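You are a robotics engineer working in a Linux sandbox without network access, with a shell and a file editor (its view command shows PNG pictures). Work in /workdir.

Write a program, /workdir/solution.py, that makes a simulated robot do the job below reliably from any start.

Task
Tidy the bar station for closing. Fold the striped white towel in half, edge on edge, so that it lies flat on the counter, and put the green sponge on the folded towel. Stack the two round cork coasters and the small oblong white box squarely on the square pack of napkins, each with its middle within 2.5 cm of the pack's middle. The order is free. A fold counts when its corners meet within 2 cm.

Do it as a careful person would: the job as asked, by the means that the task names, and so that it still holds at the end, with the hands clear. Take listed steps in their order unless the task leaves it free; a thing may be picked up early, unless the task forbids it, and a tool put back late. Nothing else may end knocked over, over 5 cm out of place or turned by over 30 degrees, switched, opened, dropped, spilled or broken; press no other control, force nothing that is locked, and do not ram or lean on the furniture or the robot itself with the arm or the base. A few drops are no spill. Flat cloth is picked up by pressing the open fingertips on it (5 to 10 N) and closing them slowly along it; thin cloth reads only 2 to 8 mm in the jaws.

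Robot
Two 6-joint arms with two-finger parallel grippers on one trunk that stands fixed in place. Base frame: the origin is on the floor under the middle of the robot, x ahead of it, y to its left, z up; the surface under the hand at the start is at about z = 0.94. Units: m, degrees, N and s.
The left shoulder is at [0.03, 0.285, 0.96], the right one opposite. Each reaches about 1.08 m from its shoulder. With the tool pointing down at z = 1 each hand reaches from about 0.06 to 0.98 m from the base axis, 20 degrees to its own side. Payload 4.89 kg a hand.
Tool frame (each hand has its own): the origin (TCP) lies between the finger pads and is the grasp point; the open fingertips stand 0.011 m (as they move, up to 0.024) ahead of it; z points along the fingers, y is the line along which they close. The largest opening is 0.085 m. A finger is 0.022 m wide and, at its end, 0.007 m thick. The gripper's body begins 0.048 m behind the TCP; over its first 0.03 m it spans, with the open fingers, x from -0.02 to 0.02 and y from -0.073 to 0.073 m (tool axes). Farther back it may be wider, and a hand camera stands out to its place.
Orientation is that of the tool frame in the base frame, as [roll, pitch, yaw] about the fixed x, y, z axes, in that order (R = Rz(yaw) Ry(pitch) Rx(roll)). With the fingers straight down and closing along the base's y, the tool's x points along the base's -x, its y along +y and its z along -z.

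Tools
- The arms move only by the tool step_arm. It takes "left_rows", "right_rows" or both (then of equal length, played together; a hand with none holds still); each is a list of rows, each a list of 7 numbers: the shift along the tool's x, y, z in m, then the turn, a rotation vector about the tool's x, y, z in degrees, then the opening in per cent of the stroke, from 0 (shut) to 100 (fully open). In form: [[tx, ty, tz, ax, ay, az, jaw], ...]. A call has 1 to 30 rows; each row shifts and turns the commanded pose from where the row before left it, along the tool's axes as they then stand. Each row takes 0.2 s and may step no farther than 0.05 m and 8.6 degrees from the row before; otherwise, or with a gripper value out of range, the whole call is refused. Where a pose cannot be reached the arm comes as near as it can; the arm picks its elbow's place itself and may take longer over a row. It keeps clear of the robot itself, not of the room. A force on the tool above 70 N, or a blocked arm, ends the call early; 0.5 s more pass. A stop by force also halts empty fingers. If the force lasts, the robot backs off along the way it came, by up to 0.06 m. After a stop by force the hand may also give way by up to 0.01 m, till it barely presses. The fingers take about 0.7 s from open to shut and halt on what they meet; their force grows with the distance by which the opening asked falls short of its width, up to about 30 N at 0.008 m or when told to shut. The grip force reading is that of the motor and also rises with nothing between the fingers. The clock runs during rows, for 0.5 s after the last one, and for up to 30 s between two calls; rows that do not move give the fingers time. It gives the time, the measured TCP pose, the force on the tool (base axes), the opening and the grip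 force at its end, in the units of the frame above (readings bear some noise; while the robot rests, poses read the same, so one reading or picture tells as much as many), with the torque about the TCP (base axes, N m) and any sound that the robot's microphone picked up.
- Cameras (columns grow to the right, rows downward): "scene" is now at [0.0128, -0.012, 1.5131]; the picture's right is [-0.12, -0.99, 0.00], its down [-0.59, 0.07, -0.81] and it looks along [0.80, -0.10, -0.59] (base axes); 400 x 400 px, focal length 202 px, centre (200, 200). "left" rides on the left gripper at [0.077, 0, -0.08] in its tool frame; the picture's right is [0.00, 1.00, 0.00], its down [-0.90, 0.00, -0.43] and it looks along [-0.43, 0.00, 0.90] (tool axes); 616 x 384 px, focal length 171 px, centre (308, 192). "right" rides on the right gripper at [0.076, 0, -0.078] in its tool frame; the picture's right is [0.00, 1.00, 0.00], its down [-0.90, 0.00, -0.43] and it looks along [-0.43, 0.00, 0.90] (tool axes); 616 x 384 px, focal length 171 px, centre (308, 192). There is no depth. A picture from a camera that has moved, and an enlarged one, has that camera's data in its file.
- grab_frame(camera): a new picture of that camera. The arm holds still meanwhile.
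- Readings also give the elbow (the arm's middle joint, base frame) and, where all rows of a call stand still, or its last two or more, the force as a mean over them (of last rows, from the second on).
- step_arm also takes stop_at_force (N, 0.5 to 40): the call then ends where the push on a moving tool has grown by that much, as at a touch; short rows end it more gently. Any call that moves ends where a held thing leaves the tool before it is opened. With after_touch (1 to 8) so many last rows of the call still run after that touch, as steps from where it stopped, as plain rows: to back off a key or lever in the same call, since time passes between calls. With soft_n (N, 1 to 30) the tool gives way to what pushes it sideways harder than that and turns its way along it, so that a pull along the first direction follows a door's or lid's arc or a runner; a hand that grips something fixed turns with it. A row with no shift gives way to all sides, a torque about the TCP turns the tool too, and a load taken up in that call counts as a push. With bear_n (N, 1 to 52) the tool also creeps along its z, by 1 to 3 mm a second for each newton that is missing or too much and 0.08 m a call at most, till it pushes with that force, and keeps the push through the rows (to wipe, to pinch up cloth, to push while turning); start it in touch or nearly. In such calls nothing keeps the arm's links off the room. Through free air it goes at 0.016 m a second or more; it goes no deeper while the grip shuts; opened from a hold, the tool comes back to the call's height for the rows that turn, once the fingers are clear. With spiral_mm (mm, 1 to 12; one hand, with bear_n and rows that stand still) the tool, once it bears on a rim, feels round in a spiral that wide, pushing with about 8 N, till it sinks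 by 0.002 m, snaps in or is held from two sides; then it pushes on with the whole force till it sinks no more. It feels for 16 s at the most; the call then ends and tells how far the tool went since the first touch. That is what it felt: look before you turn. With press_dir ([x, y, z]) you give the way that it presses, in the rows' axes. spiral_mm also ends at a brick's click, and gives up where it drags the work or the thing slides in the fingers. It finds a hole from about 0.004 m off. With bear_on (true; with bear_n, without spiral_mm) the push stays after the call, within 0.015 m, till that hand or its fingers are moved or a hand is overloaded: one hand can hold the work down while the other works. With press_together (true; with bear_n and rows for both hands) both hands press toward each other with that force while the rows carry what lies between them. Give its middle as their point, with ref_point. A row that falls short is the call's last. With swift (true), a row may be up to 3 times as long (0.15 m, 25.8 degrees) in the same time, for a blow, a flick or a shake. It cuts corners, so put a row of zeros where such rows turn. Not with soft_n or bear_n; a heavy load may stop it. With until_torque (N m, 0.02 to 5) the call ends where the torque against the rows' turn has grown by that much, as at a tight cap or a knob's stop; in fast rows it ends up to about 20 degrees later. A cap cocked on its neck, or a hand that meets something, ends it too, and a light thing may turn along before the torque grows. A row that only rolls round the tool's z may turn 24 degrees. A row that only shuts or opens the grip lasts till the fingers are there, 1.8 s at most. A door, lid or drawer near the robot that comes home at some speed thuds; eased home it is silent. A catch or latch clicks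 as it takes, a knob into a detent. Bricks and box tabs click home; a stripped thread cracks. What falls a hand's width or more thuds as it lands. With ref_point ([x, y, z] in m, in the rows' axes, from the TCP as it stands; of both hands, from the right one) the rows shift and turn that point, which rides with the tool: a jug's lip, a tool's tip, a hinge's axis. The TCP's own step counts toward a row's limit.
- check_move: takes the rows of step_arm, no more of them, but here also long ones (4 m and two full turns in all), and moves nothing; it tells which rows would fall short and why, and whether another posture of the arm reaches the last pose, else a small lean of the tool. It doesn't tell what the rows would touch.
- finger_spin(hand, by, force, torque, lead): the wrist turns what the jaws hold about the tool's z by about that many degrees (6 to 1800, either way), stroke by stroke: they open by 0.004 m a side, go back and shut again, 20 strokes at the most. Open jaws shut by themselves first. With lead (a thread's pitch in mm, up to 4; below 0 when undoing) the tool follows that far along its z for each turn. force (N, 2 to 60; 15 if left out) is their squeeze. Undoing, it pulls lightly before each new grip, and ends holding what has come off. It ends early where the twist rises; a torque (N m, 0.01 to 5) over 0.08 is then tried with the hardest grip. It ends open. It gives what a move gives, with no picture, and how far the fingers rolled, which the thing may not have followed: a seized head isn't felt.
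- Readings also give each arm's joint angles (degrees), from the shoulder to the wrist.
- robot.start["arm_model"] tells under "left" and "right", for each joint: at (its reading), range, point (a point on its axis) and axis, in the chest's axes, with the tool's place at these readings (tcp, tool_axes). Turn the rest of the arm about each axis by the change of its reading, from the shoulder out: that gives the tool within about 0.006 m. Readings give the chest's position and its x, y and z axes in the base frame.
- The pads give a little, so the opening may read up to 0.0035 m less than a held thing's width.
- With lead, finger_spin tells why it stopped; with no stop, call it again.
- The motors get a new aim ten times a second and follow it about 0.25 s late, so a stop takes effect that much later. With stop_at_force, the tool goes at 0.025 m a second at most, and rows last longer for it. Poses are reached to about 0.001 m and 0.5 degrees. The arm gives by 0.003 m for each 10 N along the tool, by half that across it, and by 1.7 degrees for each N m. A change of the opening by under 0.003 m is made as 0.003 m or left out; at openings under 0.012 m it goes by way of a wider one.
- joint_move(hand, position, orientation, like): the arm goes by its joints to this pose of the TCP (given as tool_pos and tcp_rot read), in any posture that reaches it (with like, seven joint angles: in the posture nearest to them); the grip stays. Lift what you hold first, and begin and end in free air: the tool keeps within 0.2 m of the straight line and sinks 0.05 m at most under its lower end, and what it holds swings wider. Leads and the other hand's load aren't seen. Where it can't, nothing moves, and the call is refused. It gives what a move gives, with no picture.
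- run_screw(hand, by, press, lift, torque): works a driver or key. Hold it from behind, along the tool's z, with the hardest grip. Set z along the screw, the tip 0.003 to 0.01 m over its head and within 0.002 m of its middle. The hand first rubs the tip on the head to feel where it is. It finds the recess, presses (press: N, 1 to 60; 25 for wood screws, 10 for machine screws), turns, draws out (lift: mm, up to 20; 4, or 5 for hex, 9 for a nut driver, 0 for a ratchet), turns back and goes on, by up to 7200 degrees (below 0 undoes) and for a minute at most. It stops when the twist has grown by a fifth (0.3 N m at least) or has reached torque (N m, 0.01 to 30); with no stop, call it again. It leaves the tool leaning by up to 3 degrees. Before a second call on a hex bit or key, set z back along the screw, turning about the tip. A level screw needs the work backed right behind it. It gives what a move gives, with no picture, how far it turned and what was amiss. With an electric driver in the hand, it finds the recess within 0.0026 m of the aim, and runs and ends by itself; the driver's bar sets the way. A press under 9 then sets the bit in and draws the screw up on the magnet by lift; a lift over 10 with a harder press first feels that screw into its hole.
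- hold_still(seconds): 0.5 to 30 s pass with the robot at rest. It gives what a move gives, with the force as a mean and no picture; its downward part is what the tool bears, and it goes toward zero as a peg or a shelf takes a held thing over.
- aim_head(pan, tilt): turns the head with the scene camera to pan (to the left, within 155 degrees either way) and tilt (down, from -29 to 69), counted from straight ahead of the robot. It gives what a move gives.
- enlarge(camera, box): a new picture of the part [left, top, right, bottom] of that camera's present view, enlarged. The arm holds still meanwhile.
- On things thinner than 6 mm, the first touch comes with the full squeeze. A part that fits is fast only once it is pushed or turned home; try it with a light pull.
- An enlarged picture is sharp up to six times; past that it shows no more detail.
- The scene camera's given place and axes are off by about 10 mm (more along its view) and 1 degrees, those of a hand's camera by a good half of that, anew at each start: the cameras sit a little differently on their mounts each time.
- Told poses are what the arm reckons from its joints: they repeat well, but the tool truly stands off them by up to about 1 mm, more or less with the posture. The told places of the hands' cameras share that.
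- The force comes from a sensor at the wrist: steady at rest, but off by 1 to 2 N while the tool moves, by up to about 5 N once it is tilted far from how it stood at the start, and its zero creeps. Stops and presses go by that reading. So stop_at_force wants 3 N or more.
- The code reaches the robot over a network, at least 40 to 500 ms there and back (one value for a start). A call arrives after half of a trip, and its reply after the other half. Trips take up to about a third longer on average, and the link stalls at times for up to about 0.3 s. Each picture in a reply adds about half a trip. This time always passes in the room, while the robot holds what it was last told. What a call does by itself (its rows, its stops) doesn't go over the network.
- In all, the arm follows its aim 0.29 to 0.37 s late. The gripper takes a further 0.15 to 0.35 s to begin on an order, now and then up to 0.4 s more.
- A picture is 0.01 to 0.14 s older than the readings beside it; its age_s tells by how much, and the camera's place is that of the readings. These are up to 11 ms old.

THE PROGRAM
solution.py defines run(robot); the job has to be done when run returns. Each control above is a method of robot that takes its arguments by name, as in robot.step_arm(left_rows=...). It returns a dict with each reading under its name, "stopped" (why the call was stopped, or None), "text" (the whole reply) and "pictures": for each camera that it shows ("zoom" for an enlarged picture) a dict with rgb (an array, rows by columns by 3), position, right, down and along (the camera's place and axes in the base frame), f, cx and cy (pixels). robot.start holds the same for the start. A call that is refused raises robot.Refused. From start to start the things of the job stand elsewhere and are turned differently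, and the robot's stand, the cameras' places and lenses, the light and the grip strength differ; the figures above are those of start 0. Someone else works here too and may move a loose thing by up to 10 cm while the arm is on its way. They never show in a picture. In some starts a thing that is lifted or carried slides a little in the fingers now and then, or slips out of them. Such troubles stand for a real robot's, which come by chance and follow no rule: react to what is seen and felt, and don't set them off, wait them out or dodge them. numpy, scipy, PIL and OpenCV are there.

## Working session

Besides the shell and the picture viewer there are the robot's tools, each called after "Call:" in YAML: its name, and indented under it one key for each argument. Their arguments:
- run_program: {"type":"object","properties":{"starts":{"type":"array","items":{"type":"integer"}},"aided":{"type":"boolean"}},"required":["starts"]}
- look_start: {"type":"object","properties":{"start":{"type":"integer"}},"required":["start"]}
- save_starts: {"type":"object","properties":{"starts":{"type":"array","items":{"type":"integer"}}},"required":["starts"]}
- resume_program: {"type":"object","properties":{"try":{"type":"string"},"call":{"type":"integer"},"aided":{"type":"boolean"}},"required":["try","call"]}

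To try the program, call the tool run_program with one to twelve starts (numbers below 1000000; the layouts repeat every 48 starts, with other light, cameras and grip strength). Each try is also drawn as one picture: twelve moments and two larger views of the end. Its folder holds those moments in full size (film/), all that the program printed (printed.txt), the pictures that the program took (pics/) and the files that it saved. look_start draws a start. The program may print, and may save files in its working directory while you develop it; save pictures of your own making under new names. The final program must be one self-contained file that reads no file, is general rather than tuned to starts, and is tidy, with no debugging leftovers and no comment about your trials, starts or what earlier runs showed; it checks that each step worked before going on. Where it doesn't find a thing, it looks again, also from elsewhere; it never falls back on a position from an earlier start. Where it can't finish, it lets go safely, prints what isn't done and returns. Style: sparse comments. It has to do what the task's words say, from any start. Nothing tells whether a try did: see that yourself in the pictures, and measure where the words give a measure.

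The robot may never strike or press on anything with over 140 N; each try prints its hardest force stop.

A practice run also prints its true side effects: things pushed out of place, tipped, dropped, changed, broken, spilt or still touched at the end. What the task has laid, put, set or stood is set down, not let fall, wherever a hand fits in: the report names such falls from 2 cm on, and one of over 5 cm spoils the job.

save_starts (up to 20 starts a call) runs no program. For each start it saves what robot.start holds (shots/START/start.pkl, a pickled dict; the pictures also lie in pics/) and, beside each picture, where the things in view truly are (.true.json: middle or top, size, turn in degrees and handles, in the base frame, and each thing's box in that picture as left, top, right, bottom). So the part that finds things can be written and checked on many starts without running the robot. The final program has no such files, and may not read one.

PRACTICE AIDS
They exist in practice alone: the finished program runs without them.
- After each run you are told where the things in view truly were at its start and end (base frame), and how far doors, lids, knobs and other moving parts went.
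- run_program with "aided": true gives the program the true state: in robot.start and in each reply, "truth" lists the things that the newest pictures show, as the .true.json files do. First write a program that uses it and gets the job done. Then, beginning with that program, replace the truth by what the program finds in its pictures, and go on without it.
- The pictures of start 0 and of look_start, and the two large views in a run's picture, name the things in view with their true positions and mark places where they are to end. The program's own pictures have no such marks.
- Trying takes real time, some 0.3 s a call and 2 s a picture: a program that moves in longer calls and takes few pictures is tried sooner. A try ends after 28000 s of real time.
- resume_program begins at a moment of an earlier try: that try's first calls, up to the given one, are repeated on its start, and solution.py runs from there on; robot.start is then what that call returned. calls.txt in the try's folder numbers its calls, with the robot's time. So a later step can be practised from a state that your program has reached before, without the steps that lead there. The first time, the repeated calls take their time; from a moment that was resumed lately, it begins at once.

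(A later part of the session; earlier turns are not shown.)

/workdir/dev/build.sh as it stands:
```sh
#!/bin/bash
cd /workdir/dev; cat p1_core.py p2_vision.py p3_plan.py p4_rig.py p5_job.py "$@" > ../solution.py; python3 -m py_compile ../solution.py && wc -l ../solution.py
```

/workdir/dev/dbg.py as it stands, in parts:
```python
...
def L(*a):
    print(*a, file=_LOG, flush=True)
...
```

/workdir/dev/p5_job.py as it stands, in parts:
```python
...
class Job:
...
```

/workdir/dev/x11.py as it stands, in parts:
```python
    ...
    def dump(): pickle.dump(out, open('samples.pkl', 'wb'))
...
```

Call:
run_program:
  starts: [276,277,278,279,280,281,282,283,284,285,286,287]

```text
start 276: the program ran to its end; ended at 217 s after 123 calls; force stops 0; side effects: none; picture: runs/069_start276/film.png
truly, at the start (base frame, m): bar towel middle [0.544, 0.231, 0.941], its own corners [[0.69, 0.073, 0.941], [0.692, 0.375, 0.941], [0.408, 0.383, 0.941], [0.406, 0.082, 0.943]], 100% lying open; mixing counter top [0.76, -0.6, 0.94], turned 90.0 degrees; coaster middle [0.554, -0.171, 0.943], turned 112.0 degrees; napkin pack middle [0.902, -0.09, 0.96], turned 157.0 degrees; coaster middle [0.439, -0.34, 0.943], turned -177.0 degrees; cocktail pick box middle [0.881, 0.103, 0.955], turned 90.0 degrees; sponge middle [0.956, 0.255, 0.956]; rinser plate middle [0.695, -0.288, 0.963], slid to -0.0 (shut 0.0, open 0.006); ice block middle [0.64, -0.508, 1.01], turned 85.0 degrees; small shaker tin middle [0.775, -0.525, 1.183], turned 90.0 degrees; shaker tin middle [0.775, -0.525, 1.05], turned 90.0 degrees
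truly, at the end (base frame, m): bar towel middle [0.504, 0.231, 0.942], its own corners [[0.569, 0.074, 0.943], [0.578, 0.375, 0.943], [0.577, 0.378, 0.941], [0.564, 0.076, 0.941]], 50% lying open; coaster middle [0.901, -0.092, 0.983], turned 111.0 degrees; napkin pack middle [0.902, -0.09, 0.96], turned 157.0 degrees; coaster middle [0.902, -0.092, 0.989], turned -159.0 degrees; cocktail pick box middle [0.898, -0.092, 1.007], turned 67.0 degrees; sponge middle [0.509, 0.23, 0.958]; ice block middle [0.64, -0.508, 1.01], turned 85.0 degrees; cutting board middle [0.579, -0.584, 0.96], turned 92.0 degrees; rinser plate middle [0.695, -0.288, 0.963], slid to -0.0 (shut 0.0, open 0.006); small shaker tin middle [0.775, -0.525, 1.183], turned 90.0 degrees
truly, parts that move: rinser plate slides from 0 (shut) to 6 (open) mm: -0 at the start, -0 to -0 on the way, -0 at the end

start 277: the program ran to its end; ended at 226 s after 122 calls; force stops 0; side effects: none; picture: runs/069_start277/film.png
truly, at the start (base frame, m): bar towel middle [0.594, 0.232, 0.941], its own corners [[0.739, 0.074, 0.941], [0.742, 0.375, 0.941], [0.458, 0.383, 0.941], [0.456, 0.082, 0.943]], 100% lying open; mixing counter top [0.81, -0.6, 0.94], turned 90.0 degrees; coaster middle [0.578, 0.0, 0.943], turned 16.0 degrees; napkin pack middle [0.94, -0.136, 0.96], turned 33.0 degrees; coaster middle [0.532, -0.266, 0.943], turned 12.0 degrees; cocktail pick box middle [0.808, -0.089, 0.955], turned 90.0 degrees; sponge middle [0.799, 0.15, 0.956]; rinser plate middle [0.745, -0.288, 0.963], slid to -0.0 (shut 0.0, open 0.006)
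truly, at the end (base frame, m): bar towel middle [0.553, 0.231, 0.942], its own corners [[0.62, 0.073, 0.943], [0.629, 0.375, 0.943], [0.62, 0.38, 0.941], [0.615, 0.078, 0.941]], 51% lying open; coaster middle [0.938, -0.137, 0.983], turned 37.0 degrees; napkin pack middle [0.94, -0.135, 0.96], turned 33.0 degrees; coaster middle [0.937, -0.138, 0.989], turned 0.0 degrees; cocktail pick box middle [0.94, -0.137, 1.007], turned 122.0 degrees; sponge middle [0.555, 0.232, 0.958]; ice block middle [0.69, -0.508, 1.01], turned 85.0 degrees; cutting board middle [0.629, -0.584, 0.96], turned 92.0 degrees
truly, parts that move: rinser plate slides from 0 (shut) to 6 (open) mm: -0 at the start, -0 to -0 on the way, -0 at the end

start 278: the program ran to its end; ended at 225 s after 123 calls; force stops 0; side effects: none; picture: runs/069_start278/film.png
truly, at the start (base frame, m): bar towel middle [0.544, 0.281, 0.941], its own corners [[0.69, 0.123, 0.941], [0.692, 0.425, 0.941], [0.408, 0.433, 0.941], [0.406, 0.132, 0.943]], 100% lying open; mixing counter top [0.76, -0.55, 0.94], turned 90.0 degrees; coaster middle [0.46, 0.05, 0.943], turned 78.0 degrees; napkin pack middle [0.801, 0.004, 0.96], turned -67.0 degrees; coaster middle [0.511, -0.144, 0.943], turned -51.0 degrees; cocktail pick box middle [0.978, 0.178, 0.955], turned 90.0 degrees; sponge middle [0.829, 0.135, 0.956]; rinser plate middle [0.695, -0.238, 0.963], slid to -0.0 (shut 0.0, open 0.006); ice block middle [0.64, -0.458, 1.01], turned 85.0 degrees
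truly, at the end (base frame, m): bar towel middle [0.505, 0.281, 0.942], its own corners [[0.573, 0.123, 0.943], [0.58, 0.425, 0.943], [0.573, 0.431, 0.941], [0.569, 0.129, 0.941]], 52% lying open; mixing counter top [0.76, -0.55, 0.94], turned 90.0 degrees; coaster middle [0.802, 0.003, 0.989], turned 25.0 degrees; napkin pack middle [0.801, 0.004, 0.96], turned -67.0 degrees; coaster middle [0.802, 0.002, 0.983], turned -85.0 degrees; cocktail pick box middle [0.801, 0.003, 1.007], turned 114.0 degrees; sponge middle [0.507, 0.28, 0.958]; ice block middle [0.64, -0.458, 1.01], turned 85.0 degrees; cutting board middle [0.579, -0.534, 0.96], turned 92.0 degrees; small shaker tin middle [0.775, -0.475, 1.183], turned 90.0 degrees; rinser plate middle [0.695, -0.238, 0.963], slid to -0.0 (shut 0.0, open 0.006); shaker tin middle [0.775, -0.475, 1.05], turned 90.0 degrees
truly, parts that move: rinser plate slides from 0 (shut) to 6 (open) mm: -0 at the start, -0 to -0 on the way, -0 at the end

start 279: the program ran to its end; ended at 925 s after 564 calls; force stops 0; side effects: none; picture: runs/069_start279/film.png
truly, at the start (base frame, m): bar towel middle [0.956, -0.131, 0.941], its own corners [[0.81, 0.027, 0.941], [0.808, -0.275, 0.941], [1.092, -0.283, 0.941], [1.094, 0.018, 0.943]], 100% lying open; mixing counter top [0.74, 0.7, 0.94], turned -90.0 degrees; coaster middle [0.901, 0.165, 0.943], turned 3.0 degrees; napkin pack middle [0.718, 0.151, 0.96], turned -111.0 degrees; coaster middle [1.06, 0.327, 0.943], turned 112.0 degrees; cocktail pick box middle [0.424, 0.021, 0.955], turned -90.0 degrees; sponge middle [0.56, 0.006, 0.956]; rinser plate middle [0.805, 0.388, 0.963], slid to -0.0 (shut 0.0, open 0.006); small shaker tin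 middle [0.725, 0.625, 1.183], turned -90.0 degrees; shaker tin middle [0.725, 0.625, 1.05], turned -90.0 degrees; ice block middle [0.86, 0.608, 1.01], turned -95.0 degrees; drip grate top [0.718, 0.715, 0.962], turned -90.0 degrees; double rocks glass middle [0.7, 0.79, 1.014], turned -90.0 degrees
truly, at the end (base frame, m): bar towel middle [0.956, -0.131, 0.941], its own corners [[0.81, 0.027, 0.941], [0.808, -0.275, 0.941], [1.092, -0.283, 0.941], [1.094, 0.018, 0.943]], 100% lying open; coaster middle [0.716, 0.147, 0.983], turned 16.0 degrees; napkin pack middle [0.716, 0.146, 0.96], turned -115.0 degrees; coaster middle [0.716, 0.147, 0.989], turned 115.0 degrees; cocktail pick box middle [0.713, 0.148, 1.007], turned -114.0 degrees; sponge middle [0.56, 0.006, 0.956]; small shaker tin middle [0.725, 0.625, 1.183], turned -90.0 degrees
truly, parts that move: rinser plate slides from 0 (shut) to 6 (open) mm: -0 at the start, -0 to -0 on the way, -0 at the end
Trouble: the towel would not fold
Trouble: the towel would not fold
Trouble: the towel would not fold
Trouble: the towel would not fold
Trouble: the first coaster is not in the fingers
Trouble: the towel would not fold
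Trouble: the towel would not fold
Trouble: the towel would not fold
Trouble: the towel would not fold
Not done: the towel is not folded edge on edge
Not done: the sponge is not on the folded towel

start 280: the program ran to its end; ended at 243 s after 124 calls; force stops 0; side effects: none; picture: runs/069_start280/film.png
truly, at the start (base frame, m): bar towel middle [0.544, 0.281, 0.941], its own corners [[0.69, 0.123, 0.941], [0.692, 0.425, 0.941], [0.408, 0.433, 0.941], [0.406, 0.132, 0.943]], 100% lying open; mixing counter top [0.76, -0.55, 0.94], turned 90.0 degrees; coaster middle [0.452, -0.066, 0.943], turned 179.0 degrees; napkin pack middle [0.865, -0.106, 0.96], turned -155.0 degrees; coaster middle [0.454, -0.243, 0.943], turned -129.0 degrees; cocktail pick box middle [0.92, 0.212, 0.955], turned 90.0 degrees; sponge middle [0.789, 0.13, 0.956]; rinser plate middle [0.695, -0.238, 0.963], slid to -0.0 (shut 0.0, open 0.006); ice block middle [0.64, -0.458, 1.01], turned 85.0 degrees; small shaker tin middle [0.775, -0.475, 1.183], turned 90.0 degrees; shaker tin middle [0.775, -0.475, 1.05], turned 90.0 degrees
truly, at the end (base frame, m): bar towel middle [0.504, 0.28, 0.942], its own corners [[0.571, 0.125, 0.943], [0.572, 0.427, 0.943], [0.578, 0.427, 0.941], [0.568, 0.125, 0.941]], 53% lying open; mixing counter top [0.76, -0.55, 0.94], turned 90.0 degrees; coaster middle [0.865, -0.106, 0.983], turned 157.0 degrees; napkin pack middle [0.865, -0.106, 0.96], turned -155.0 degrees; coaster middle [0.865, -0.106, 0.989], turned -153.0 degrees; cocktail pick box middle [0.866, -0.107, 1.007], turned 26.0 degrees; sponge middle [0.51, 0.28, 0.958]; ice block middle [0.64, -0.458, 1.01], turned 85.0 degrees; cutting board middle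 [0.579, -0.534, 0.96], turned 92.0 degrees; small shaker tin middle [0.775, -0.475, 1.183], turned 90.0 degrees; rinser plate middle [0.695, -0.238, 0.963], slid to -0.0 (shut 0.0, open 0.006); shaker tin middle [0.775, -0.475, 1.05], turned 90.0 degrees
truly, parts that move: rinser plate slides from 0 (shut) to 6 (open) mm: -0 at the start, -0 to -0 on the way, -0 at the end

start 281: the program ran to its end; ended at 281 s after 134 calls; force stops 0; side effects: none; picture: runs/069_start281/film.png
truly, at the start (base frame, m): bar towel middle [0.544, 0.281, 0.941], its own corners [[0.69, 0.123, 0.941], [0.692, 0.425, 0.941], [0.408, 0.433, 0.941], [0.406, 0.132, 0.943]], 100% lying open; mixing counter top [0.76, -0.55, 0.94], turned 90.0 degrees; coaster middle [0.465, 0.001, 0.943], turned -106.0 degrees; napkin pack middle [0.687, -0.057, 0.96], turned -72.0 degrees; coaster middle [0.538, -0.253, 0.943], turned 134.0 degrees; cocktail pick box middle [0.963, -0.003, 0.955], turned 90.0 degrees; sponge middle [1.003, 0.322, 0.956]; rinser plate middle [0.695, -0.238, 0.963], slid to -0.0 (shut 0.0, open 0.006)
truly, at the end (base frame, m): bar towel middle [0.511, 0.286, 0.942], its own corners [[0.577, 0.128, 0.942], [0.581, 0.429, 0.943], [0.579, 0.438, 0.941], [0.581, 0.136, 0.941]], 54% lying open; mixing counter top [0.76, -0.55, 0.94], turned 90.0 degrees; coaster middle [0.687, -0.058, 0.983], turned -74.0 degrees; napkin pack middle [0.687, -0.057, 0.96], turned -72.0 degrees; coaster middle [0.688, -0.056, 0.989], turned 112.0 degrees; cocktail pick box middle [0.687, -0.058, 1.007], turned 108.0 degrees; sponge middle [0.514, 0.287, 0.958]; ice block middle [0.64, -0.458, 1.01], turned 85.0 degrees; cutting board middle [0.579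, -0.534, 0.96], turned 92.0 degrees; small shaker tin middle [0.775, -0.475, 1.183], turned 90.0 degrees; rinser plate middle [0.695, -0.238, 0.963], slid to -0.0 (shut 0.0, open 0.006); shaker tin middle [0.775, -0.475, 1.05], turned 90.0 degrees
truly, parts that move: rinser plate slides from 0 (shut) to 6 (open) mm: -0 at the start, -0 to -0 on the way, -0 at the end
Trouble: the fingers met something on their way down

start 282: the program ran to its end; ended at 252 s after 123 calls; force stops 0; side effects: none; picture: runs/069_start282/film.png
truly, at the start (base frame, m): bar towel middle [0.544, 0.181, 0.941], its own corners [[0.69, 0.023, 0.941], [0.692, 0.325, 0.941], [0.408, 0.333, 0.941], [0.406, 0.032, 0.943]], 100% lying open; mixing counter top [0.76, -0.65, 0.94], turned 90.0 degrees; coaster middle [0.537, -0.134, 0.943], turned 44.0 degrees; napkin pack middle [0.929, -0.084, 0.96], turned 130.0 degrees; coaster middle [0.441, -0.338, 0.943], turned 80.0 degrees; cocktail pick box middle [1.036, 0.131, 0.955], turned 90.0 degrees; sponge middle [0.869, 0.16, 0.956]; rinser plate middle [0.695, -0.338, 0.963], slid to -0.0 (shut 0.0, open 0.006)
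truly, at the end (base frame, m): bar towel middle [0.509, 0.177, 0.942], its own corners [[0.575, 0.022, 0.943], [0.578, 0.324, 0.943], [0.579, 0.325, 0.941], [0.576, 0.023, 0.941]], 52% lying open; coaster middle [0.927, -0.086, 0.983], turned 44.0 degrees; napkin pack middle [0.929, -0.084, 0.96], turned 131.0 degrees; coaster middle [0.927, -0.085, 0.989], turned 88.0 degrees; cocktail pick box middle [0.929, -0.086, 1.007], turned 41.0 degrees; sponge middle [0.513, 0.172, 0.958]; ice block middle [0.64, -0.558, 1.01], turned 85.0 degrees; cutting board middle [0.579, -0.634, 0.96], turned 92.0 degrees; rinser plate middle [0.695, -0.338, 0.963], slid to -0.0 (shut 0.0, open 0.006)
truly, parts that move: rinser plate slides from 0 (shut) to 6 (open) mm: -0 at the start, -0 to -0 on the way, -0 at the end

start 283: the program ran to its end; ended at 275 s after 124 calls; force stops 0; side effects: none; picture: runs/069_start283/film.png
truly, at the start (base frame, m): bar towel middle [0.594, 0.281, 0.941], its own corners [[0.74, 0.123, 0.941], [0.742, 0.425, 0.941], [0.458, 0.433, 0.941], [0.456, 0.132, 0.943]], 100% lying open; mixing counter top [0.81, -0.55, 0.94], turned 90.0 degrees; coaster middle [0.625, -0.04, 0.943], turned -42.0 degrees; napkin pack middle [0.832, 0.01, 0.96], turned -159.0 degrees; coaster middle [0.564, -0.225, 0.943], turned 53.0 degrees; cocktail pick box middle [0.932, 0.309, 0.955], turned 90.0 degrees; sponge middle [1.041, 0.189, 0.956]; rinser plate middle [0.745, -0.238, 0.963], slid to -0.0 (shut 0.0, open 0.006); ice block middle [0.69, -0.458, 1.01], turned 85.0 degrees
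truly, at the end (base frame, m): bar towel middle [0.555, 0.281, 0.942], its own corners [[0.62, 0.124, 0.943], [0.626, 0.426, 0.943], [0.631, 0.426, 0.941], [0.614, 0.125, 0.941]], 51% lying open; mixing counter top [0.81, -0.55, 0.94], turned 90.0 degrees; coaster middle [0.833, 0.007, 0.983], turned -40.0 degrees; napkin pack middle [0.832, 0.01, 0.96], turned -159.0 degrees; coaster middle [0.831, 0.008, 0.989], turned 63.0 degrees; cocktail pick box middle [0.834, 0.008, 1.007], turned 112.0 degrees; sponge middle [0.558, 0.281, 0.958]; cutting board middle [0.629, -0.534, 0.96], turned 92.0 degrees; ice block middle [0.69, -0.458, 1.01], turned 85.0 degrees
truly, parts that move: rinser plate slides from 0 (shut) to 6 (open) mm: -0 at the start, -0 to -0 on the way, -0 at the end

start 284: the program ran to its end; ended at 325 s after 165 calls; force stops 0; side effects: none; picture: runs/069_start284/film.png
truly, at the start (base frame, m): bar towel middle [0.956, -0.131, 0.941], its own corners [[0.81, 0.026, 0.941], [0.808, -0.275, 0.941], [1.092, -0.283, 0.941], [1.094, 0.018, 0.943]], 100% lying open; mixing counter top [0.74, 0.7, 0.94], turned -90.0 degrees; coaster middle [0.975, 0.198, 0.943], turned 74.0 degrees; napkin pack middle [0.597, 0.015, 0.96], turned 163.0 degrees; coaster middle [1.018, 0.36, 0.943], turned 104.0 degrees; cocktail pick box middle [0.446, 0.021, 0.955], turned -90.0 degrees; sponge middle [0.648, -0.21, 0.956]
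truly, at the end (base frame, m): bar towel middle [0.794, -0.069, 0.942], its own corners [[0.874, 0.081, 0.941], [0.857, -0.221, 0.941], [0.86, -0.219, 0.943], [0.864, 0.082, 0.945]], 52% lying open; coaster middle [0.595, 0.016, 0.983], turned 62.0 degrees; napkin pack middle [0.597, 0.015, 0.96], turned 163.0 degrees; coaster middle [0.595, 0.015, 0.989], turned 107.0 degrees; cocktail pick box middle [0.597, 0.016, 1.007], turned -107.0 degrees; sponge middle [0.797, -0.073, 0.958]; small shaker tin middle [0.725, 0.625, 1.183], turned -90.0 degrees
truly, parts that move: rinser plate slides from 0 (shut) to 6 (open) mm: -0 at the start, -0 to -0 on the way, -0 at the end

start 285: the program ran to its end; ended at 279 s after 134 calls; force stops 0; side effects: none; picture: runs/069_start285/film.png
truly, at the start (base frame, m): bar towel middle [0.544, 0.231, 0.941], its own corners [[0.69, 0.073, 0.941], [0.692, 0.375, 0.941], [0.408, 0.383, 0.941], [0.406, 0.082, 0.943]], 100% lying open; coaster middle [0.543, 0.002, 0.943], turned 48.0 degrees; napkin pack middle [0.833, 0.12, 0.96], turned -108.0 degrees; coaster middle [0.462, -0.146, 0.943], turned -71.0 degrees; cocktail pick box middle [0.935, 0.22, 0.955], turned 90.0 degrees; sponge middle [1.015, 0.115, 0.956]; rinser plate middle [0.695, -0.288, 0.963], slid to -0.0 (shut 0.0, open 0.006)
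truly, at the end (base frame, m): bar towel middle [0.502, 0.232, 0.943], its own corners [[0.57, 0.078, 0.943], [0.578, 0.359, 0.943], [0.573, 0.38, 0.941], [0.564, 0.078, 0.941]], 50% lying open; coaster middle [0.833, 0.119, 0.983], turned 69.0 degrees; napkin pack middle [0.833, 0.12, 0.96], turned -108.0 degrees; coaster middle [0.834, 0.119, 0.989], turned -71.0 degrees; cocktail pick box middle [0.834, 0.119, 1.007], turned 73.0 degrees; sponge middle [0.505, 0.229, 0.958]; ice block middle [0.64, -0.508, 1.01], turned 85.0 degrees; cutting board middle [0.579, -0.584, 0.96], turned 92.0 degrees; rinser plate middle [0.695, -0.288, 0.963], slid to -0.0 (shut 0.0, open 0.006); small shaker tin middle [0.775, -0.525, 1.183], turned 90.0 degrees
truly, parts that move: rinser plate slides from 0 (shut) to 6 (open) mm: -0 at the start, -0 to -0 on the way, -0 at the end

start 286: the program ran to its end; ended at 305 s after 137 calls; force stops 0; side effects: none; picture: runs/069_start286/film.png
truly, at the start (base frame, m): bar towel middle [0.594, 0.231, 0.941], its own corners [[0.74, 0.073, 0.941], [0.742, 0.375, 0.941], [0.458, 0.383, 0.941], [0.456, 0.082, 0.943]], 100% lying open; coaster middle [0.541, 0.001, 0.943], turned -58.0 degrees; napkin pack middle [0.953, 0.015, 0.96], turned -27.0 degrees; coaster middle [0.533, -0.159, 0.943], turned 2.0 degrees; cocktail pick box middle [1.09, 0.225, 0.955], turned 90.0 degrees; sponge middle [0.819, 0.294, 0.956]
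truly, at the end (base frame, m): bar towel middle [0.561, 0.236, 0.942], its own corners [[0.622, 0.074, 0.941], [0.63, 0.376, 0.943], [0.629, 0.39, 0.941], [0.635, 0.088, 0.941]], 55% lying open; coaster middle [0.951, 0.013, 0.983], turned -38.0 degrees; napkin pack middle [0.953, 0.015, 0.96], turned -27.0 degrees; coaster middle [0.951, 0.013, 0.989], turned -13.0 degrees; cocktail pick box middle [0.952, 0.014, 1.007], turned 63.0 degrees; sponge middle [0.566, 0.235, 0.958]; ice block middle [0.69, -0.508, 1.01], turned 85.0 degrees; cutting board middle [0.629, -0.584, 0.96], turned 92.0 degrees
truly, parts that move: rinser plate slides from 0 (shut) to 6 (open) mm: -0 at the start, -0 to -0 on the way, -0 at the end
Trouble: the fingers met something on their way down

start 287: the program ran to its end; ended at 231 s after 119 calls; force stops 0; side effects: none; picture: runs/069_start287/film.png
truly, at the start (base frame, m): bar towel middle [0.544, 0.231, 0.941], its own corners [[0.69, 0.073, 0.941], [0.692, 0.375, 0.941], [0.408, 0.383, 0.941], [0.406, 0.082, 0.943]], 100% lying open; mixing counter top [0.76, -0.6, 0.94], turned 90.0 degrees; coaster middle [0.477, -0.144, 0.943], turned 83.0 degrees; napkin pack middle [0.609, -0.053, 0.96], turned -60.0 degrees; coaster middle [0.516, -0.297, 0.943], turned 124.0 degrees; cocktail pick box middle [0.888, -0.105, 0.955], turned 90.0 degrees; sponge middle [0.792, 0.196, 0.956]; rinser plate middle [0.695, -0.288, 0.963], slid to -0.0 (shut 0.0, open 0.006)
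truly, at the end (base frame, m): bar towel middle [0.502, 0.233, 0.942], its own corners [[0.573, 0.08, 0.943], [0.568, 0.382, 0.943], [0.575, 0.379, 0.941], [0.567, 0.078, 0.941]], 51% lying open; coaster middle [0.609, -0.054, 0.983], turned 82.0 degrees; napkin pack middle [0.609, -0.053, 0.96], turned -60.0 degrees; coaster middle [0.61, -0.052, 0.989], turned 133.0 degrees; cocktail pick box middle [0.609, -0.054, 1.007], turned 120.0 degrees; sponge middle [0.506, 0.233, 0.958]; ice block middle [0.64, -0.508, 1.01], turned 85.0 degrees; cutting board middle [0.579, -0.584, 0.96], turned 92.0 degrees; rinser plate middle [0.695, -0.288, 0.963], slid to -0.0 (shut 0.0, open 0.006); small shaker tin middle [0.775, -0.525, 1.183], turned 90.0 degrees
truly, parts that move: rinser plate slides from 0 (shut) to 6 (open) mm: -0 at the start, -0 to -0 on the way, -0 at the end
```

View /workdir/runs/069_start279/film.png

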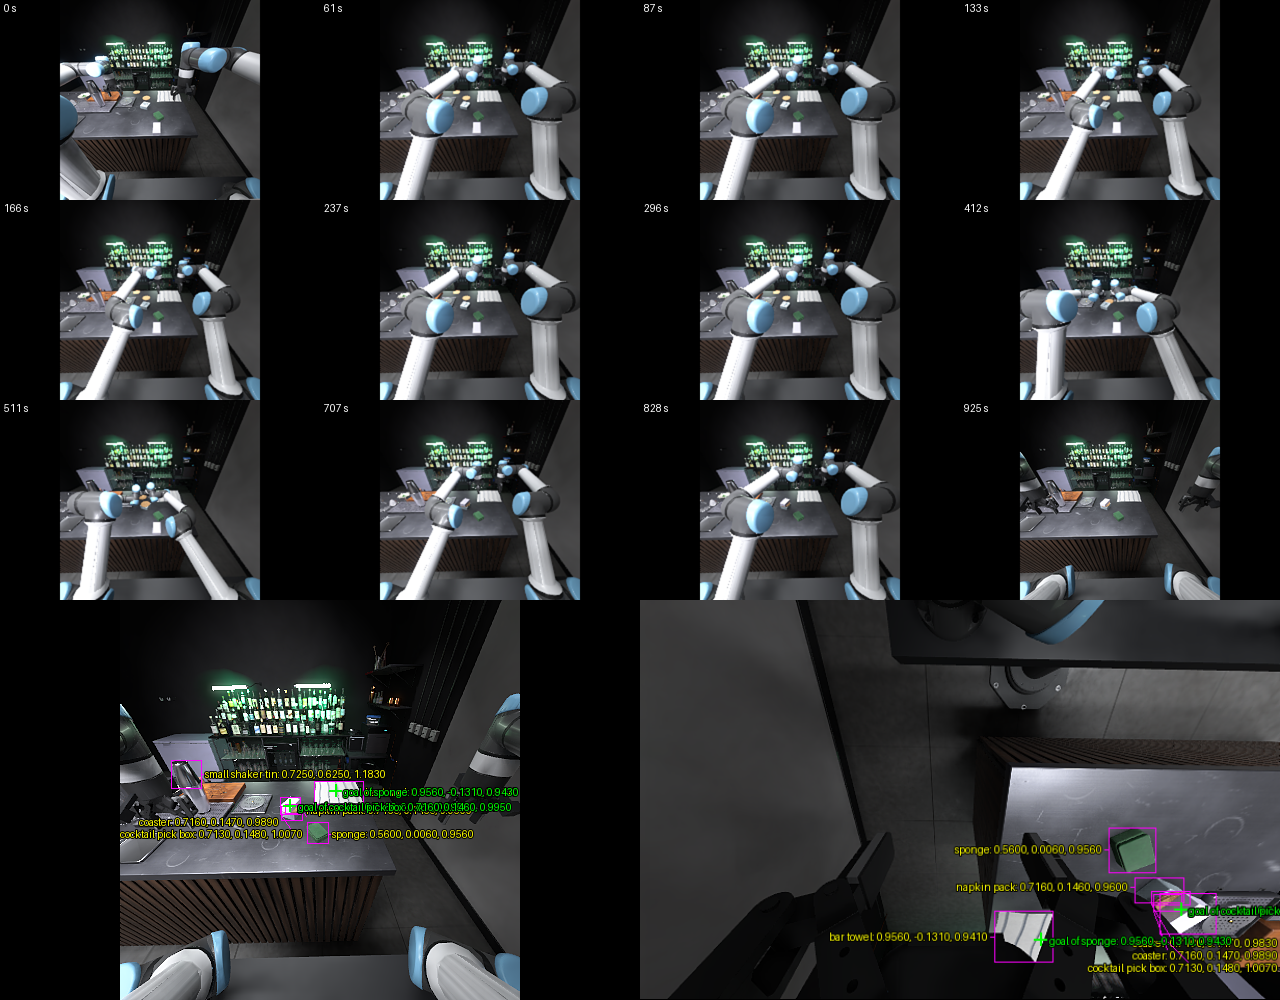

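View /workdir/runs/069_start285/film.png

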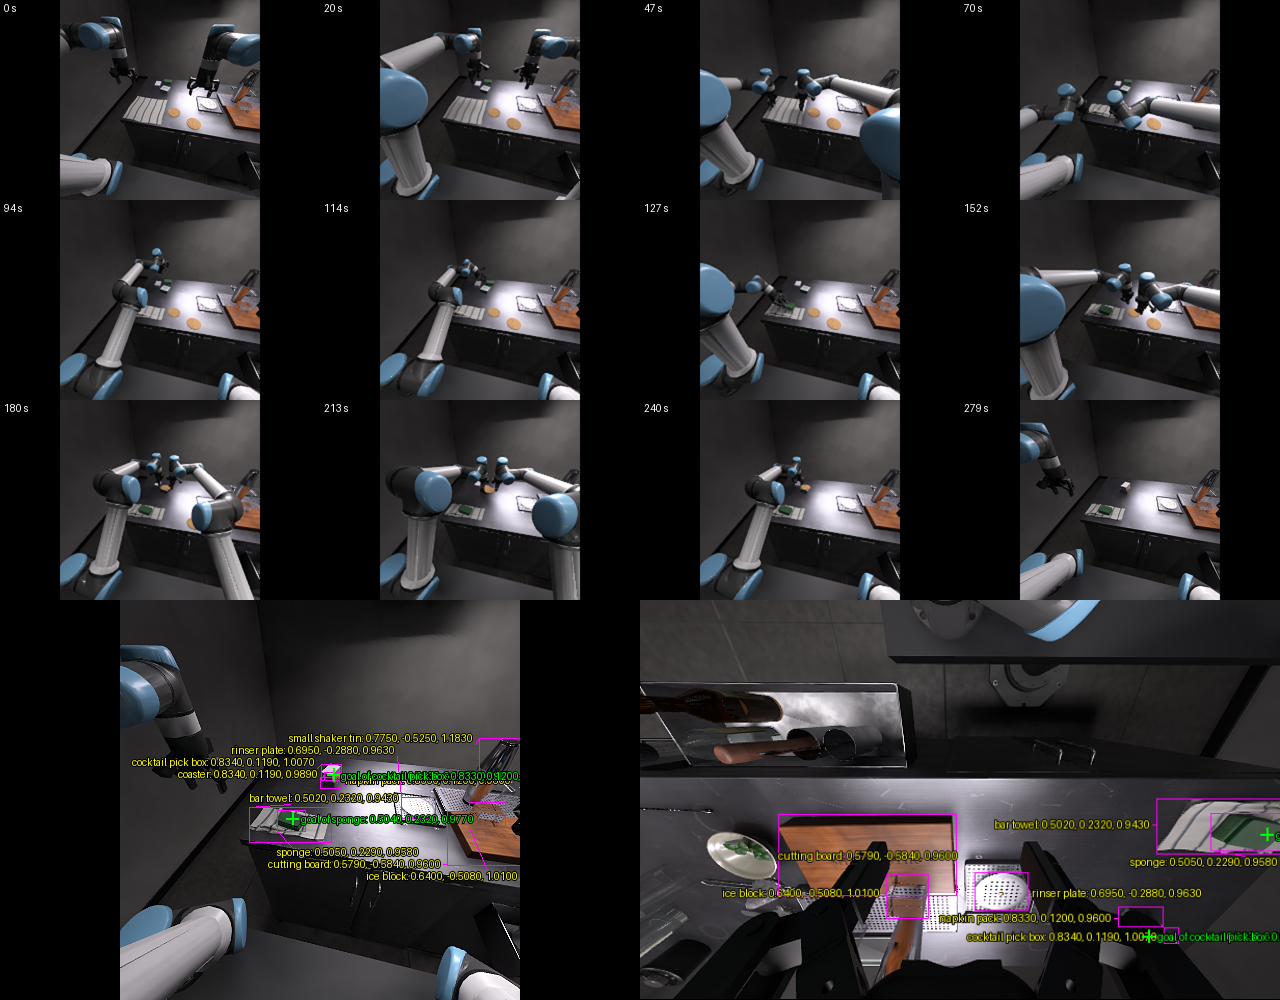

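```bash
cd /workdir; head -50 runs/069_start279/calls.txt | cut -c1-160; ls runs/069_start279/pics | head -70 | tr '\n' ' '; cat runs/069_start279/pics/$(ls runs/069_start279/pics | grep json | head -5 | tail -1); sed -n 1,140p dev/p2_vision.py
```

```text
1 2.7 s step_arm
2 3.1 s grab_frame
3 3.8 s grab_frame
4 8.2 s step_arm
5 8.7 s grab_frame
6 9.3 s grab_frame
7 12.6 s step_arm
8 13.1 s grab_frame
9 13.7 s grab_frame
10 17.4 s step_arm
11 17.8 s grab_frame
12 18.4 s grab_frame
13 22.6 s step_arm
14 23.0 s grab_frame
15 23.6 s grab_frame
16 48.0 s step_arm
17 48.4 s grab_frame
18 49.1 s grab_frame
19 53.0 s step_arm
20 53.4 s grab_frame
21 54.0 s grab_frame
22 57.0 s step_arm
23 57.5 s grab_frame
24 58.1 s grab_frame
25 61.0 s step_arm
26 61.5 s grab_frame
27 62.3 s grab_frame
28 65.7 s step_arm
29 66.2 s grab_frame
30 66.9 s grab_frame
31 69.8 s step_arm
32 70.2 s grab_frame
33 71.0 s grab_frame
34 74.2 s step_arm
35 74.6 s grab_frame
36 75.2 s grab_frame
37 78.2 s step_arm
38 78.7 s grab_frame
39 79.3 s grab_frame
40 82.6 s step_arm
41 83.0 s grab_frame
42 83.7 s grab_frame
43 86.7 s step_arm
44 87.1 s grab_frame
45 87.7 s grab_frame
46 90.8 s step_arm
47 91.3 s grab_frame
48 92.0 s grab_frame
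49 94.9 s step_arm
50 95.3 s grab_frame
000_left.json 000_left.png 000_right.json 000_right.png 000_scene.json 000_scene.png 002_left.json 002_left.png 003_right.json 003_right.png 006_left.json 006_left.png 007_right.json 007_right.png 009_left.json 009_left.png 010_right.json 010_right.png 013_left.json 013_left.png 014_right.json 014_right.png 017_left.json 017_left.png 018_right.json 018_right.png 021_left.json 021_left.png 022_right.json 022_right.png 024_left.json 024_left.png 026_right.json 026_right.png 028_left.json 028_left.png 029_right.json 029_right.png 032_left.json 032_left.png 033_right.json 033_right.png 035_left.json 035_left.png 037_right.json 037_right.png 039_left.json 039_left.png 040_right.json 040_right.png 043_left.json 043_left.png 044_right.json 044_right.png 046_left.json 046_left.png 047_right.json 047_right.png 050_left.json 050_left.png 051_right.json 051_right.png 054_left.json 054_left.png 055_right.json 055_right.png 057_left.json 057_left.png 058_right.json 058_right.png {"position": [0.4219, -0.2218, 1.2987], "right": [-0.0003, 1.0, 0.0005], "down": [0.9022, -0.0, 0.4313], "along": [0.4313, 0.0006, -0.9022], "f": 171.0, "cx": 308.0, "cy": 192.0, "age_s": 0.101}

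# ---------------------------------------------------------------- vision

class Grid:
    """A raster over the counter whose first index runs along x."""

    def __init__(self, low, high, step):
        self.low, self.step = np.array(low, float), step
        self.xy = np.stack(np.meshgrid(*(np.arange(a, b, step) for a, b in zip(low, high)), indexing="ij"), axis=-1)

    def index(self, points):
        return (np.asarray(points)[..., :2] - self.low) / self.step

    def read(self, raster, points):
        i = np.rint(self.index(points)).astype(int)
        return raster[np.clip(i[..., 0], 0, raster.shape[0] - 1), np.clip(i[..., 1], 0, raster.shape[1] - 1)]


AREA = Grid((0.27, -0.66), (1.26, 0.66), 0.003)


class Camera:
    """What is learnt about a hand camera: its mounting error and its colour cast."""

    def __init__(self):
        self.error, self.tint = np.zeros(6), np.ones(3, np.float32)

    def balance(self, views):
        """Take the commonest colour of the counter as neutral."""
        rgb = np.vstack([image[valid] for image, valid in (view.flat(AREA, COUNTER) for view in views)])
        grey = rgb.mean(axis=1)
        plain = (grey > np.median(grey)) & (rgb.max(axis=1) < 240) & (np.ptp(rgb, axis=1) < 0.3 * grey)
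        colours = rgb[plain] / grey[plain, None]
        tint = np.median(colours, axis=0)
        for _ in range(8):
            tint = np.average(colours, axis=0, weights=np.exp(-(((colours - tint) / 0.03) ** 2).sum(axis=1)))
        self.tint = self.tint * tint.astype(np.float32)


class View:
    """One picture of a hand camera."""

    def __init__(self, picture, camera):
        self.camera, self.rgb = camera, picture["rgb"].astype(np.float32)
        self.told = np.array(picture["position"]), np.array([picture[k] for k in ("right", "down", "along")])
        self.focal, self.centre = picture["f"], np.array([picture["cx"], picture["cy"]]) - 0.5
        self.clear = np.pad(np.ones(np.subtract(self.rgb.shape[:2], 4), np.uint8), 2)

    def pose(self, error=None):
        error = self.camera.error if error is None else error
        return self.told[0] + error[:3] @ self.told[1], rotation(error[3:]) @ self.told[1]

    def project(self, points):
        position, axes = self.pose()
        local = (points - position) @ axes.T
        return self.centre + self.focal * local[..., :2] / np.maximum(local[..., 2:], 1e-3), local[..., 2]

    def on_plane(self, pixel, z, error=None):
        position, axes = self.pose(error)
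        ray = np.append((pixel - self.centre) / self.focal, 1) @ axes
        return (position + ray * (z - position[2]) / ray[2])[:2]

    def blur(self, points):
        """How much of the counter one pixel covers there."""
        position, axes = self.pose()
        d = points - position
        depth = np.maximum(d @ axes[2], 1e-3)
        return np.sqrt(depth ** 3 / np.abs(d[..., 2])) / self.focal + 4e-4 * (np.linalg.norm(d, axis=-1) / d[..., 2]) ** 2

    def hide_hull(self, corners):
        pixels = np.clip(self.project(corners)[0], -3000, 3000).astype(np.int32)
        hull = cv2.convexHull(pixels)
        cv2.fillConvexPoly(self.clear, hull, 0)
        cv2.polylines(self.clear, [hull], True, 0, 9 if self.camera.error.any() else 17)

    def hide_thing(self, thing):
        self.hide_hull(np.array([at(xy, z) for xy in thing.outline()[0] for z in (thing.foot, thing.top)]))

    def hide_balls(self, centres, radii):
        position, axes = self.pose()
        height, width = self.clear.shape
        pixels = np.dstack(np.meshgrid(np.arange(1.5, width, 4), np.arange(1.5, height, 4)))
        rays = np.dstack([(pixels - self.centre) / self.focal, np.ones(pixels.shape[:2])]) @ axes
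        rays /= np.linalg.norm(rays, axis=-1, keepdims=True)
        tangent = np.sqrt(np.maximum(((centres - position) ** 2).sum(axis=1) - (radii + 0.012) ** 2, 0))
        free = (rays @ (centres - position).T <= tangent).all(axis=-1)
        self.clear &= cv2.resize(free.astype(np.uint8), (width, height), interpolation=cv2.INTER_NEAREST)

    def flat(self, grid, z):
        """The picture as seen from above on the plane z, and where it is valid."""
        points = np.dstack([grid.xy, np.full(grid.xy.shape[:2], z)])
        pixels, depth = self.project(points)
        pixels = np.clip(pixels, -10, 3000).astype(np.float32)
        d = self.pose()[0] - points
        valid = (cv2.remap(self.clear, pixels, None, cv2.INTER_NEAREST) > 0) & (depth > 0.02)
        valid &= d[..., 2] > 0.4 * np.linalg.norm(d, axis=-1)
        return cv2.remap(self.rgb, pixels, None, cv2.INTER_LINEAR, borderMode=cv2.BORDER_REPLICATE) / self.camera.tint, valid


def likeness(kind, rgb):
    """How much each pixel's colour is that of the kind of thing, from 0 to about 1."""
    r, g, b = np.moveaxis(rgb, -1, 0)
    total = r + g + b + 30
    if kind == "coaster":
        return np.clip((r - b) / total / 0.14, 0, 1) * np.clip((g / (r + 1) - 0.58) / 0.1, 0, 1) * np.clip(total / 250, 0, 1)
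    if kind == "sponge":
        return np.clip((g - np.maximum(r, b)) / total / 0.11, 0, 1)
    return np.minimum(np.minimum(r, g), b) / 200


def warmth(rgb):
    """Near 1 on the towel's warm white, low on steel, glare, dark things and strong colours."""
    r, g, b = np.moveaxis(cv2.GaussianBlur(rgb, (0, 0), 1), -1, 0)
    return np.clip(((r + g) / 2 - b) / (0.07 * g + 1), 0, g / 180) * (np.ptp([r, g, b], axis=0) < 0.2 * g)


def mosaic(views, z, feature, rank=0.3, grid=AREA, ceiling=256):
    """A low quantile of the feature over the views: glare moves from view to view and drops out."""
    layers = []
    for view in views:
        rgb, valid = view.flat(grid, z)
        layers.append(np.where(valid & ((rgb * view.camera.tint).max(axis=2) < ceiling), feature(rgb), np.inf))
    layers = np.sort(layers, axis=0)
    count = np.isfinite(layers).sum(axis=0)
    picked = np.take_along_axis(layers, (rank * np.maximum(count - 1, 0) + 0.5).astype(int)[None], axis=0)[0]
    return np.where(count > 0, picked, 0).astype(np.float32), count


def turns(kind):
    return {"coaster": [0], "pack": range(0, 90, 10)}.get(kind, range(0, 180, 10))


def candidates(views, kind, foot, allowed):
    """Places where a patch of the thing's shape and colour stands out, best first."""
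    image, count = mosaic(views, foot + SIZE[kind][2], lambda rgb: likeness(kind, rgb))
    if kind == "sponge":
        # Its walls are green too, but only its footprint is green on both levels.
        image = np.minimum(image, mosaic(views, foot, lambda rgb: likeness(kind, rgb))[0])
    image = cv2.GaussianBlur(image, (0, 0), 1)
```

```bash
cd /workdir/dev; cat > x17.py <<'EOF'

_VIEWS = []
_st = Job.see_towel
def _see(self, views, expected=None):
    r = _st(self, views, expected)
    _VIEWS.append(dict(views=views, things=dict(self.things), expected=expected, corners=self.corners, ok=r))
    L('see', r, len(views))
    if len(_VIEWS) >= 8:
        out = [dict(views=[dict(rgb=v.rgb.astype(np.uint8), told=v.told, focal=v.focal, centre=v.centre, clear=v.clear, error=v.camera.error, tint=v.camera.tint) for v in d['views']],
                    things={k: dict(t.__dict__) for k, t in d['things'].items()}, expected=d['expected'] and dict(d['expected'].__dict__), corners=d['corners'], ok=d['ok']) for d in _VIEWS[2:]]
        pickle.dump(out, open('views.pkl', 'wb'))
        raise RuntimeError('enough')
    return r
Job.see_towel = _see
EOF
./build.sh dbg.py x17.py
```

```text
1564 ../solution.py
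```

Call:
run_program:
  starts: [279]
  aided: true

```text
start 279: the program ran to its end; ended at 66 s after 30 calls; force stops 0; side effects: none; picture: runs/070_start279/film.png
truly, at the start (base frame, m): bar towel middle [0.956, -0.131, 0.941], its own corners [[0.81, 0.027, 0.941], [0.808, -0.275, 0.941], [1.092, -0.283, 0.941], [1.094, 0.018, 0.943]], 100% lying open; mixing counter top [0.74, 0.7, 0.94], turned -90.0 degrees; coaster middle [0.901, 0.165, 0.943], turned 3.0 degrees; napkin pack middle [0.718, 0.151, 0.96], turned -111.0 degrees; coaster middle [1.06, 0.327, 0.943], turned 112.0 degrees; cocktail pick box middle [0.424, 0.021, 0.955], turned -90.0 degrees; sponge middle [0.56, 0.006, 0.956]; rinser plate middle [0.805, 0.388, 0.963], slid to -0.0 (shut 0.0, open 0.006); small shaker tin middle [0.725, 0.625, 1.183], turned -90.0 degrees; shaker tin middle [0.725, 0.625, 1.05], turned -90.0 degrees; ice block middle [0.86, 0.608, 1.01], turned -95.0 degrees; drip grate top [0.718, 0.715, 0.962], turned -90.0 degrees; double rocks glass middle [0.7, 0.79, 1.014], turned -90.0 degrees
truly, at the end (base frame, m): bar towel middle [0.956, -0.131, 0.941], its own corners [[0.81, 0.027, 0.941], [0.808, -0.275, 0.941], [1.092, -0.283, 0.941], [1.094, 0.018, 0.943]], 100% lying open; mixing counter top [0.74, 0.7, 0.94], turned -90.0 degrees; coaster middle [0.901, 0.165, 0.943], turned 3.0 degrees; napkin pack middle [0.718, 0.151, 0.96], turned -111.0 degrees; coaster middle [1.06, 0.327, 0.943], turned 112.0 degrees; cocktail pick box middle [0.424, 0.021, 0.955], turned -90.0 degrees; sponge middle [0.56, 0.006, 0.956]; rinser plate middle [0.805, 0.388, 0.963], slid to -0.0 (shut 0.0, open 0.006)
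truly, parts that move: rinser plate slides from 0 (shut) to 6 (open) mm: -0 at the start, -0 to -0 on the way, -0 at the end
CRASH RuntimeError('enough')
```

```bash
cd /workdir; grep -v refine runs/070_start279/log.txt | cut -c1-330 | tail -50; cd dev; ./build.sh
```

```text
see True 10
see_towel
  -> corners [[0.811,0.028],[0.827,-0.081],[1.091,-0.068],[1.095,0.012]] [0.119,0.291] [[0.81, 0.027, 0.941], [0.808, -0.275, 0.941], [1.092, -0.283, 0.941], [1.094, 0.018, 0.943]] 0.943
see True 10
see_towel
  -> corners [[0.811,0.028],[0.827,-0.081],[1.091,-0.068],[1.095,0.012]] [0.119,0.291] [[0.81, 0.027, 0.941], [0.808, -0.275, 0.941], [1.092, -0.283, 0.941], [1.094, 0.018, 0.943]] 0.943
see True 10
fold
  #16 t=47 13s n=26 l[0.928,0.019,1.087] F[-1.7,0.2,1.6] w85.3 g0 r[0.925,-0.069,1.089] F[0.8,-0.8,-0.1] w85.3 g0 
see_towel
  -> corners [[0.812,0.026],[0.814,-0.252],[1.096,-0.205],[1.096,0.018]] [0.284,0.29] [[0.81, 0.027, 0.941], [0.808, -0.275, 0.941], [1.092, -0.283, 0.941], [1.094, 0.018, 0.943]] 0.943
see True 2
  #19 t=52 3s n=11 l[0.829,0.016,1.17] F[1.1,1.4,-0.2] w85.3 g0 r[0.868,-0.244,1.17] F[0.4,-0.3,-0.3] w85.3 g0 
see_towel
  -> corners [[0.81,0.027],[0.81,-0.27],[1.089,-0.279],[1.095,0.018]] [0.308,0.296] [[0.81, 0.027, 0.941], [0.808, -0.275, 0.941], [1.092, -0.283, 0.941], [1.094, 0.018, 0.943]] 0.943
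see True 2
  #22 t=56 2s n=7 l[0.811,0.002,1.089] F[0.,0.1,0.4] w85.3 g0 r[0.839,-0.23,1.089] F[0.2,0.3,0.2] w85.3 g0 
see_towel
  -> corners [[1.096,0.018],[0.812,0.026],[0.81,-0.272],[1.096,-0.184]] [0.292,0.308] [[0.81, 0.027, 0.941], [0.808, -0.275, 0.941], [1.092, -0.283, 0.941], [1.094, 0.018, 0.943]] 0.943
see True 2
  #25 t=60 2s n=7 l[0.825,0.002,1.17] F[0.8,1.4,-0.3] w85.3 g0 r[0.867,-0.259,1.17] F[-0.3,-0.4,-0.3] w85.3 g0 
see_towel
  -> corners [[0.81,0.026],[0.808,-0.272],[1.09,-0.28],[1.094,0.018]] [0.308,0.292] [[0.81, 0.027, 0.941], [0.808, -0.275, 0.941], [1.092, -0.283, 0.941], [1.094, 0.018, 0.943]] 0.943
see True 2
  #28 t=65 2s n=7 l[0.811,0.001,1.09] F[-0.4,0.3,-0.1] w85.3 g0 r[0.837,-0.231,1.089] F[-0.2,0.,0.] w85.3 g0 
see_towel
  -> corners [[0.812,0.026],[0.81,-0.272],[1.096,-0.18],[1.096,0.018]] [0.307,0.289] [[0.81, 0.027, 0.941], [0.808, -0.275, 0.941], [1.092, -0.283, 0.941], [1.094, 0.018, 0.943]] 0.943
see True 2
Traceback (most recent call last):
  File "solution.py", line 1544, in run
    try: _run(_Bot(robot))
         ~~~~^^^^^^^^^^^^^
  File "solution.py", line 1474, in run
    job.persist(step, 4)
    ~~~~~~~~~~~^^^^^^^^^
  File "solution.py", line 1462, in persist
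    return step()
  File "solution.py", line 1516, in g
    try: r = f(self, *a, **k)
             ~^^^^^^^^^^^^^^^
  File "solution.py", line 1159, in fold
    if not self.hover_over_towel(pull[0] if pull else self.scene.pinch_plan(self.corners)):
           ~~~~~~~~~~~~~~~~~~~~~^^^^^^^^^^^^^^^^^^^^^^^^^^^^^^^^^^^^^^^^^^^^^^^^^^^^^^^^^^
  File "solution.py", line 1146, in hover_over_towel
    if self.see_towel(self.rig.look(), self.things["towel"]):
       ~~~~~~~~~~~~~~^^^^^^^^^^^^^^^^^^^^^^^^^^^^^^^^^^^^^^^
  File "solution.py", line 1562, in _see
    raise RuntimeError('enough')
RuntimeError: enough

1477 ../solution.py
```

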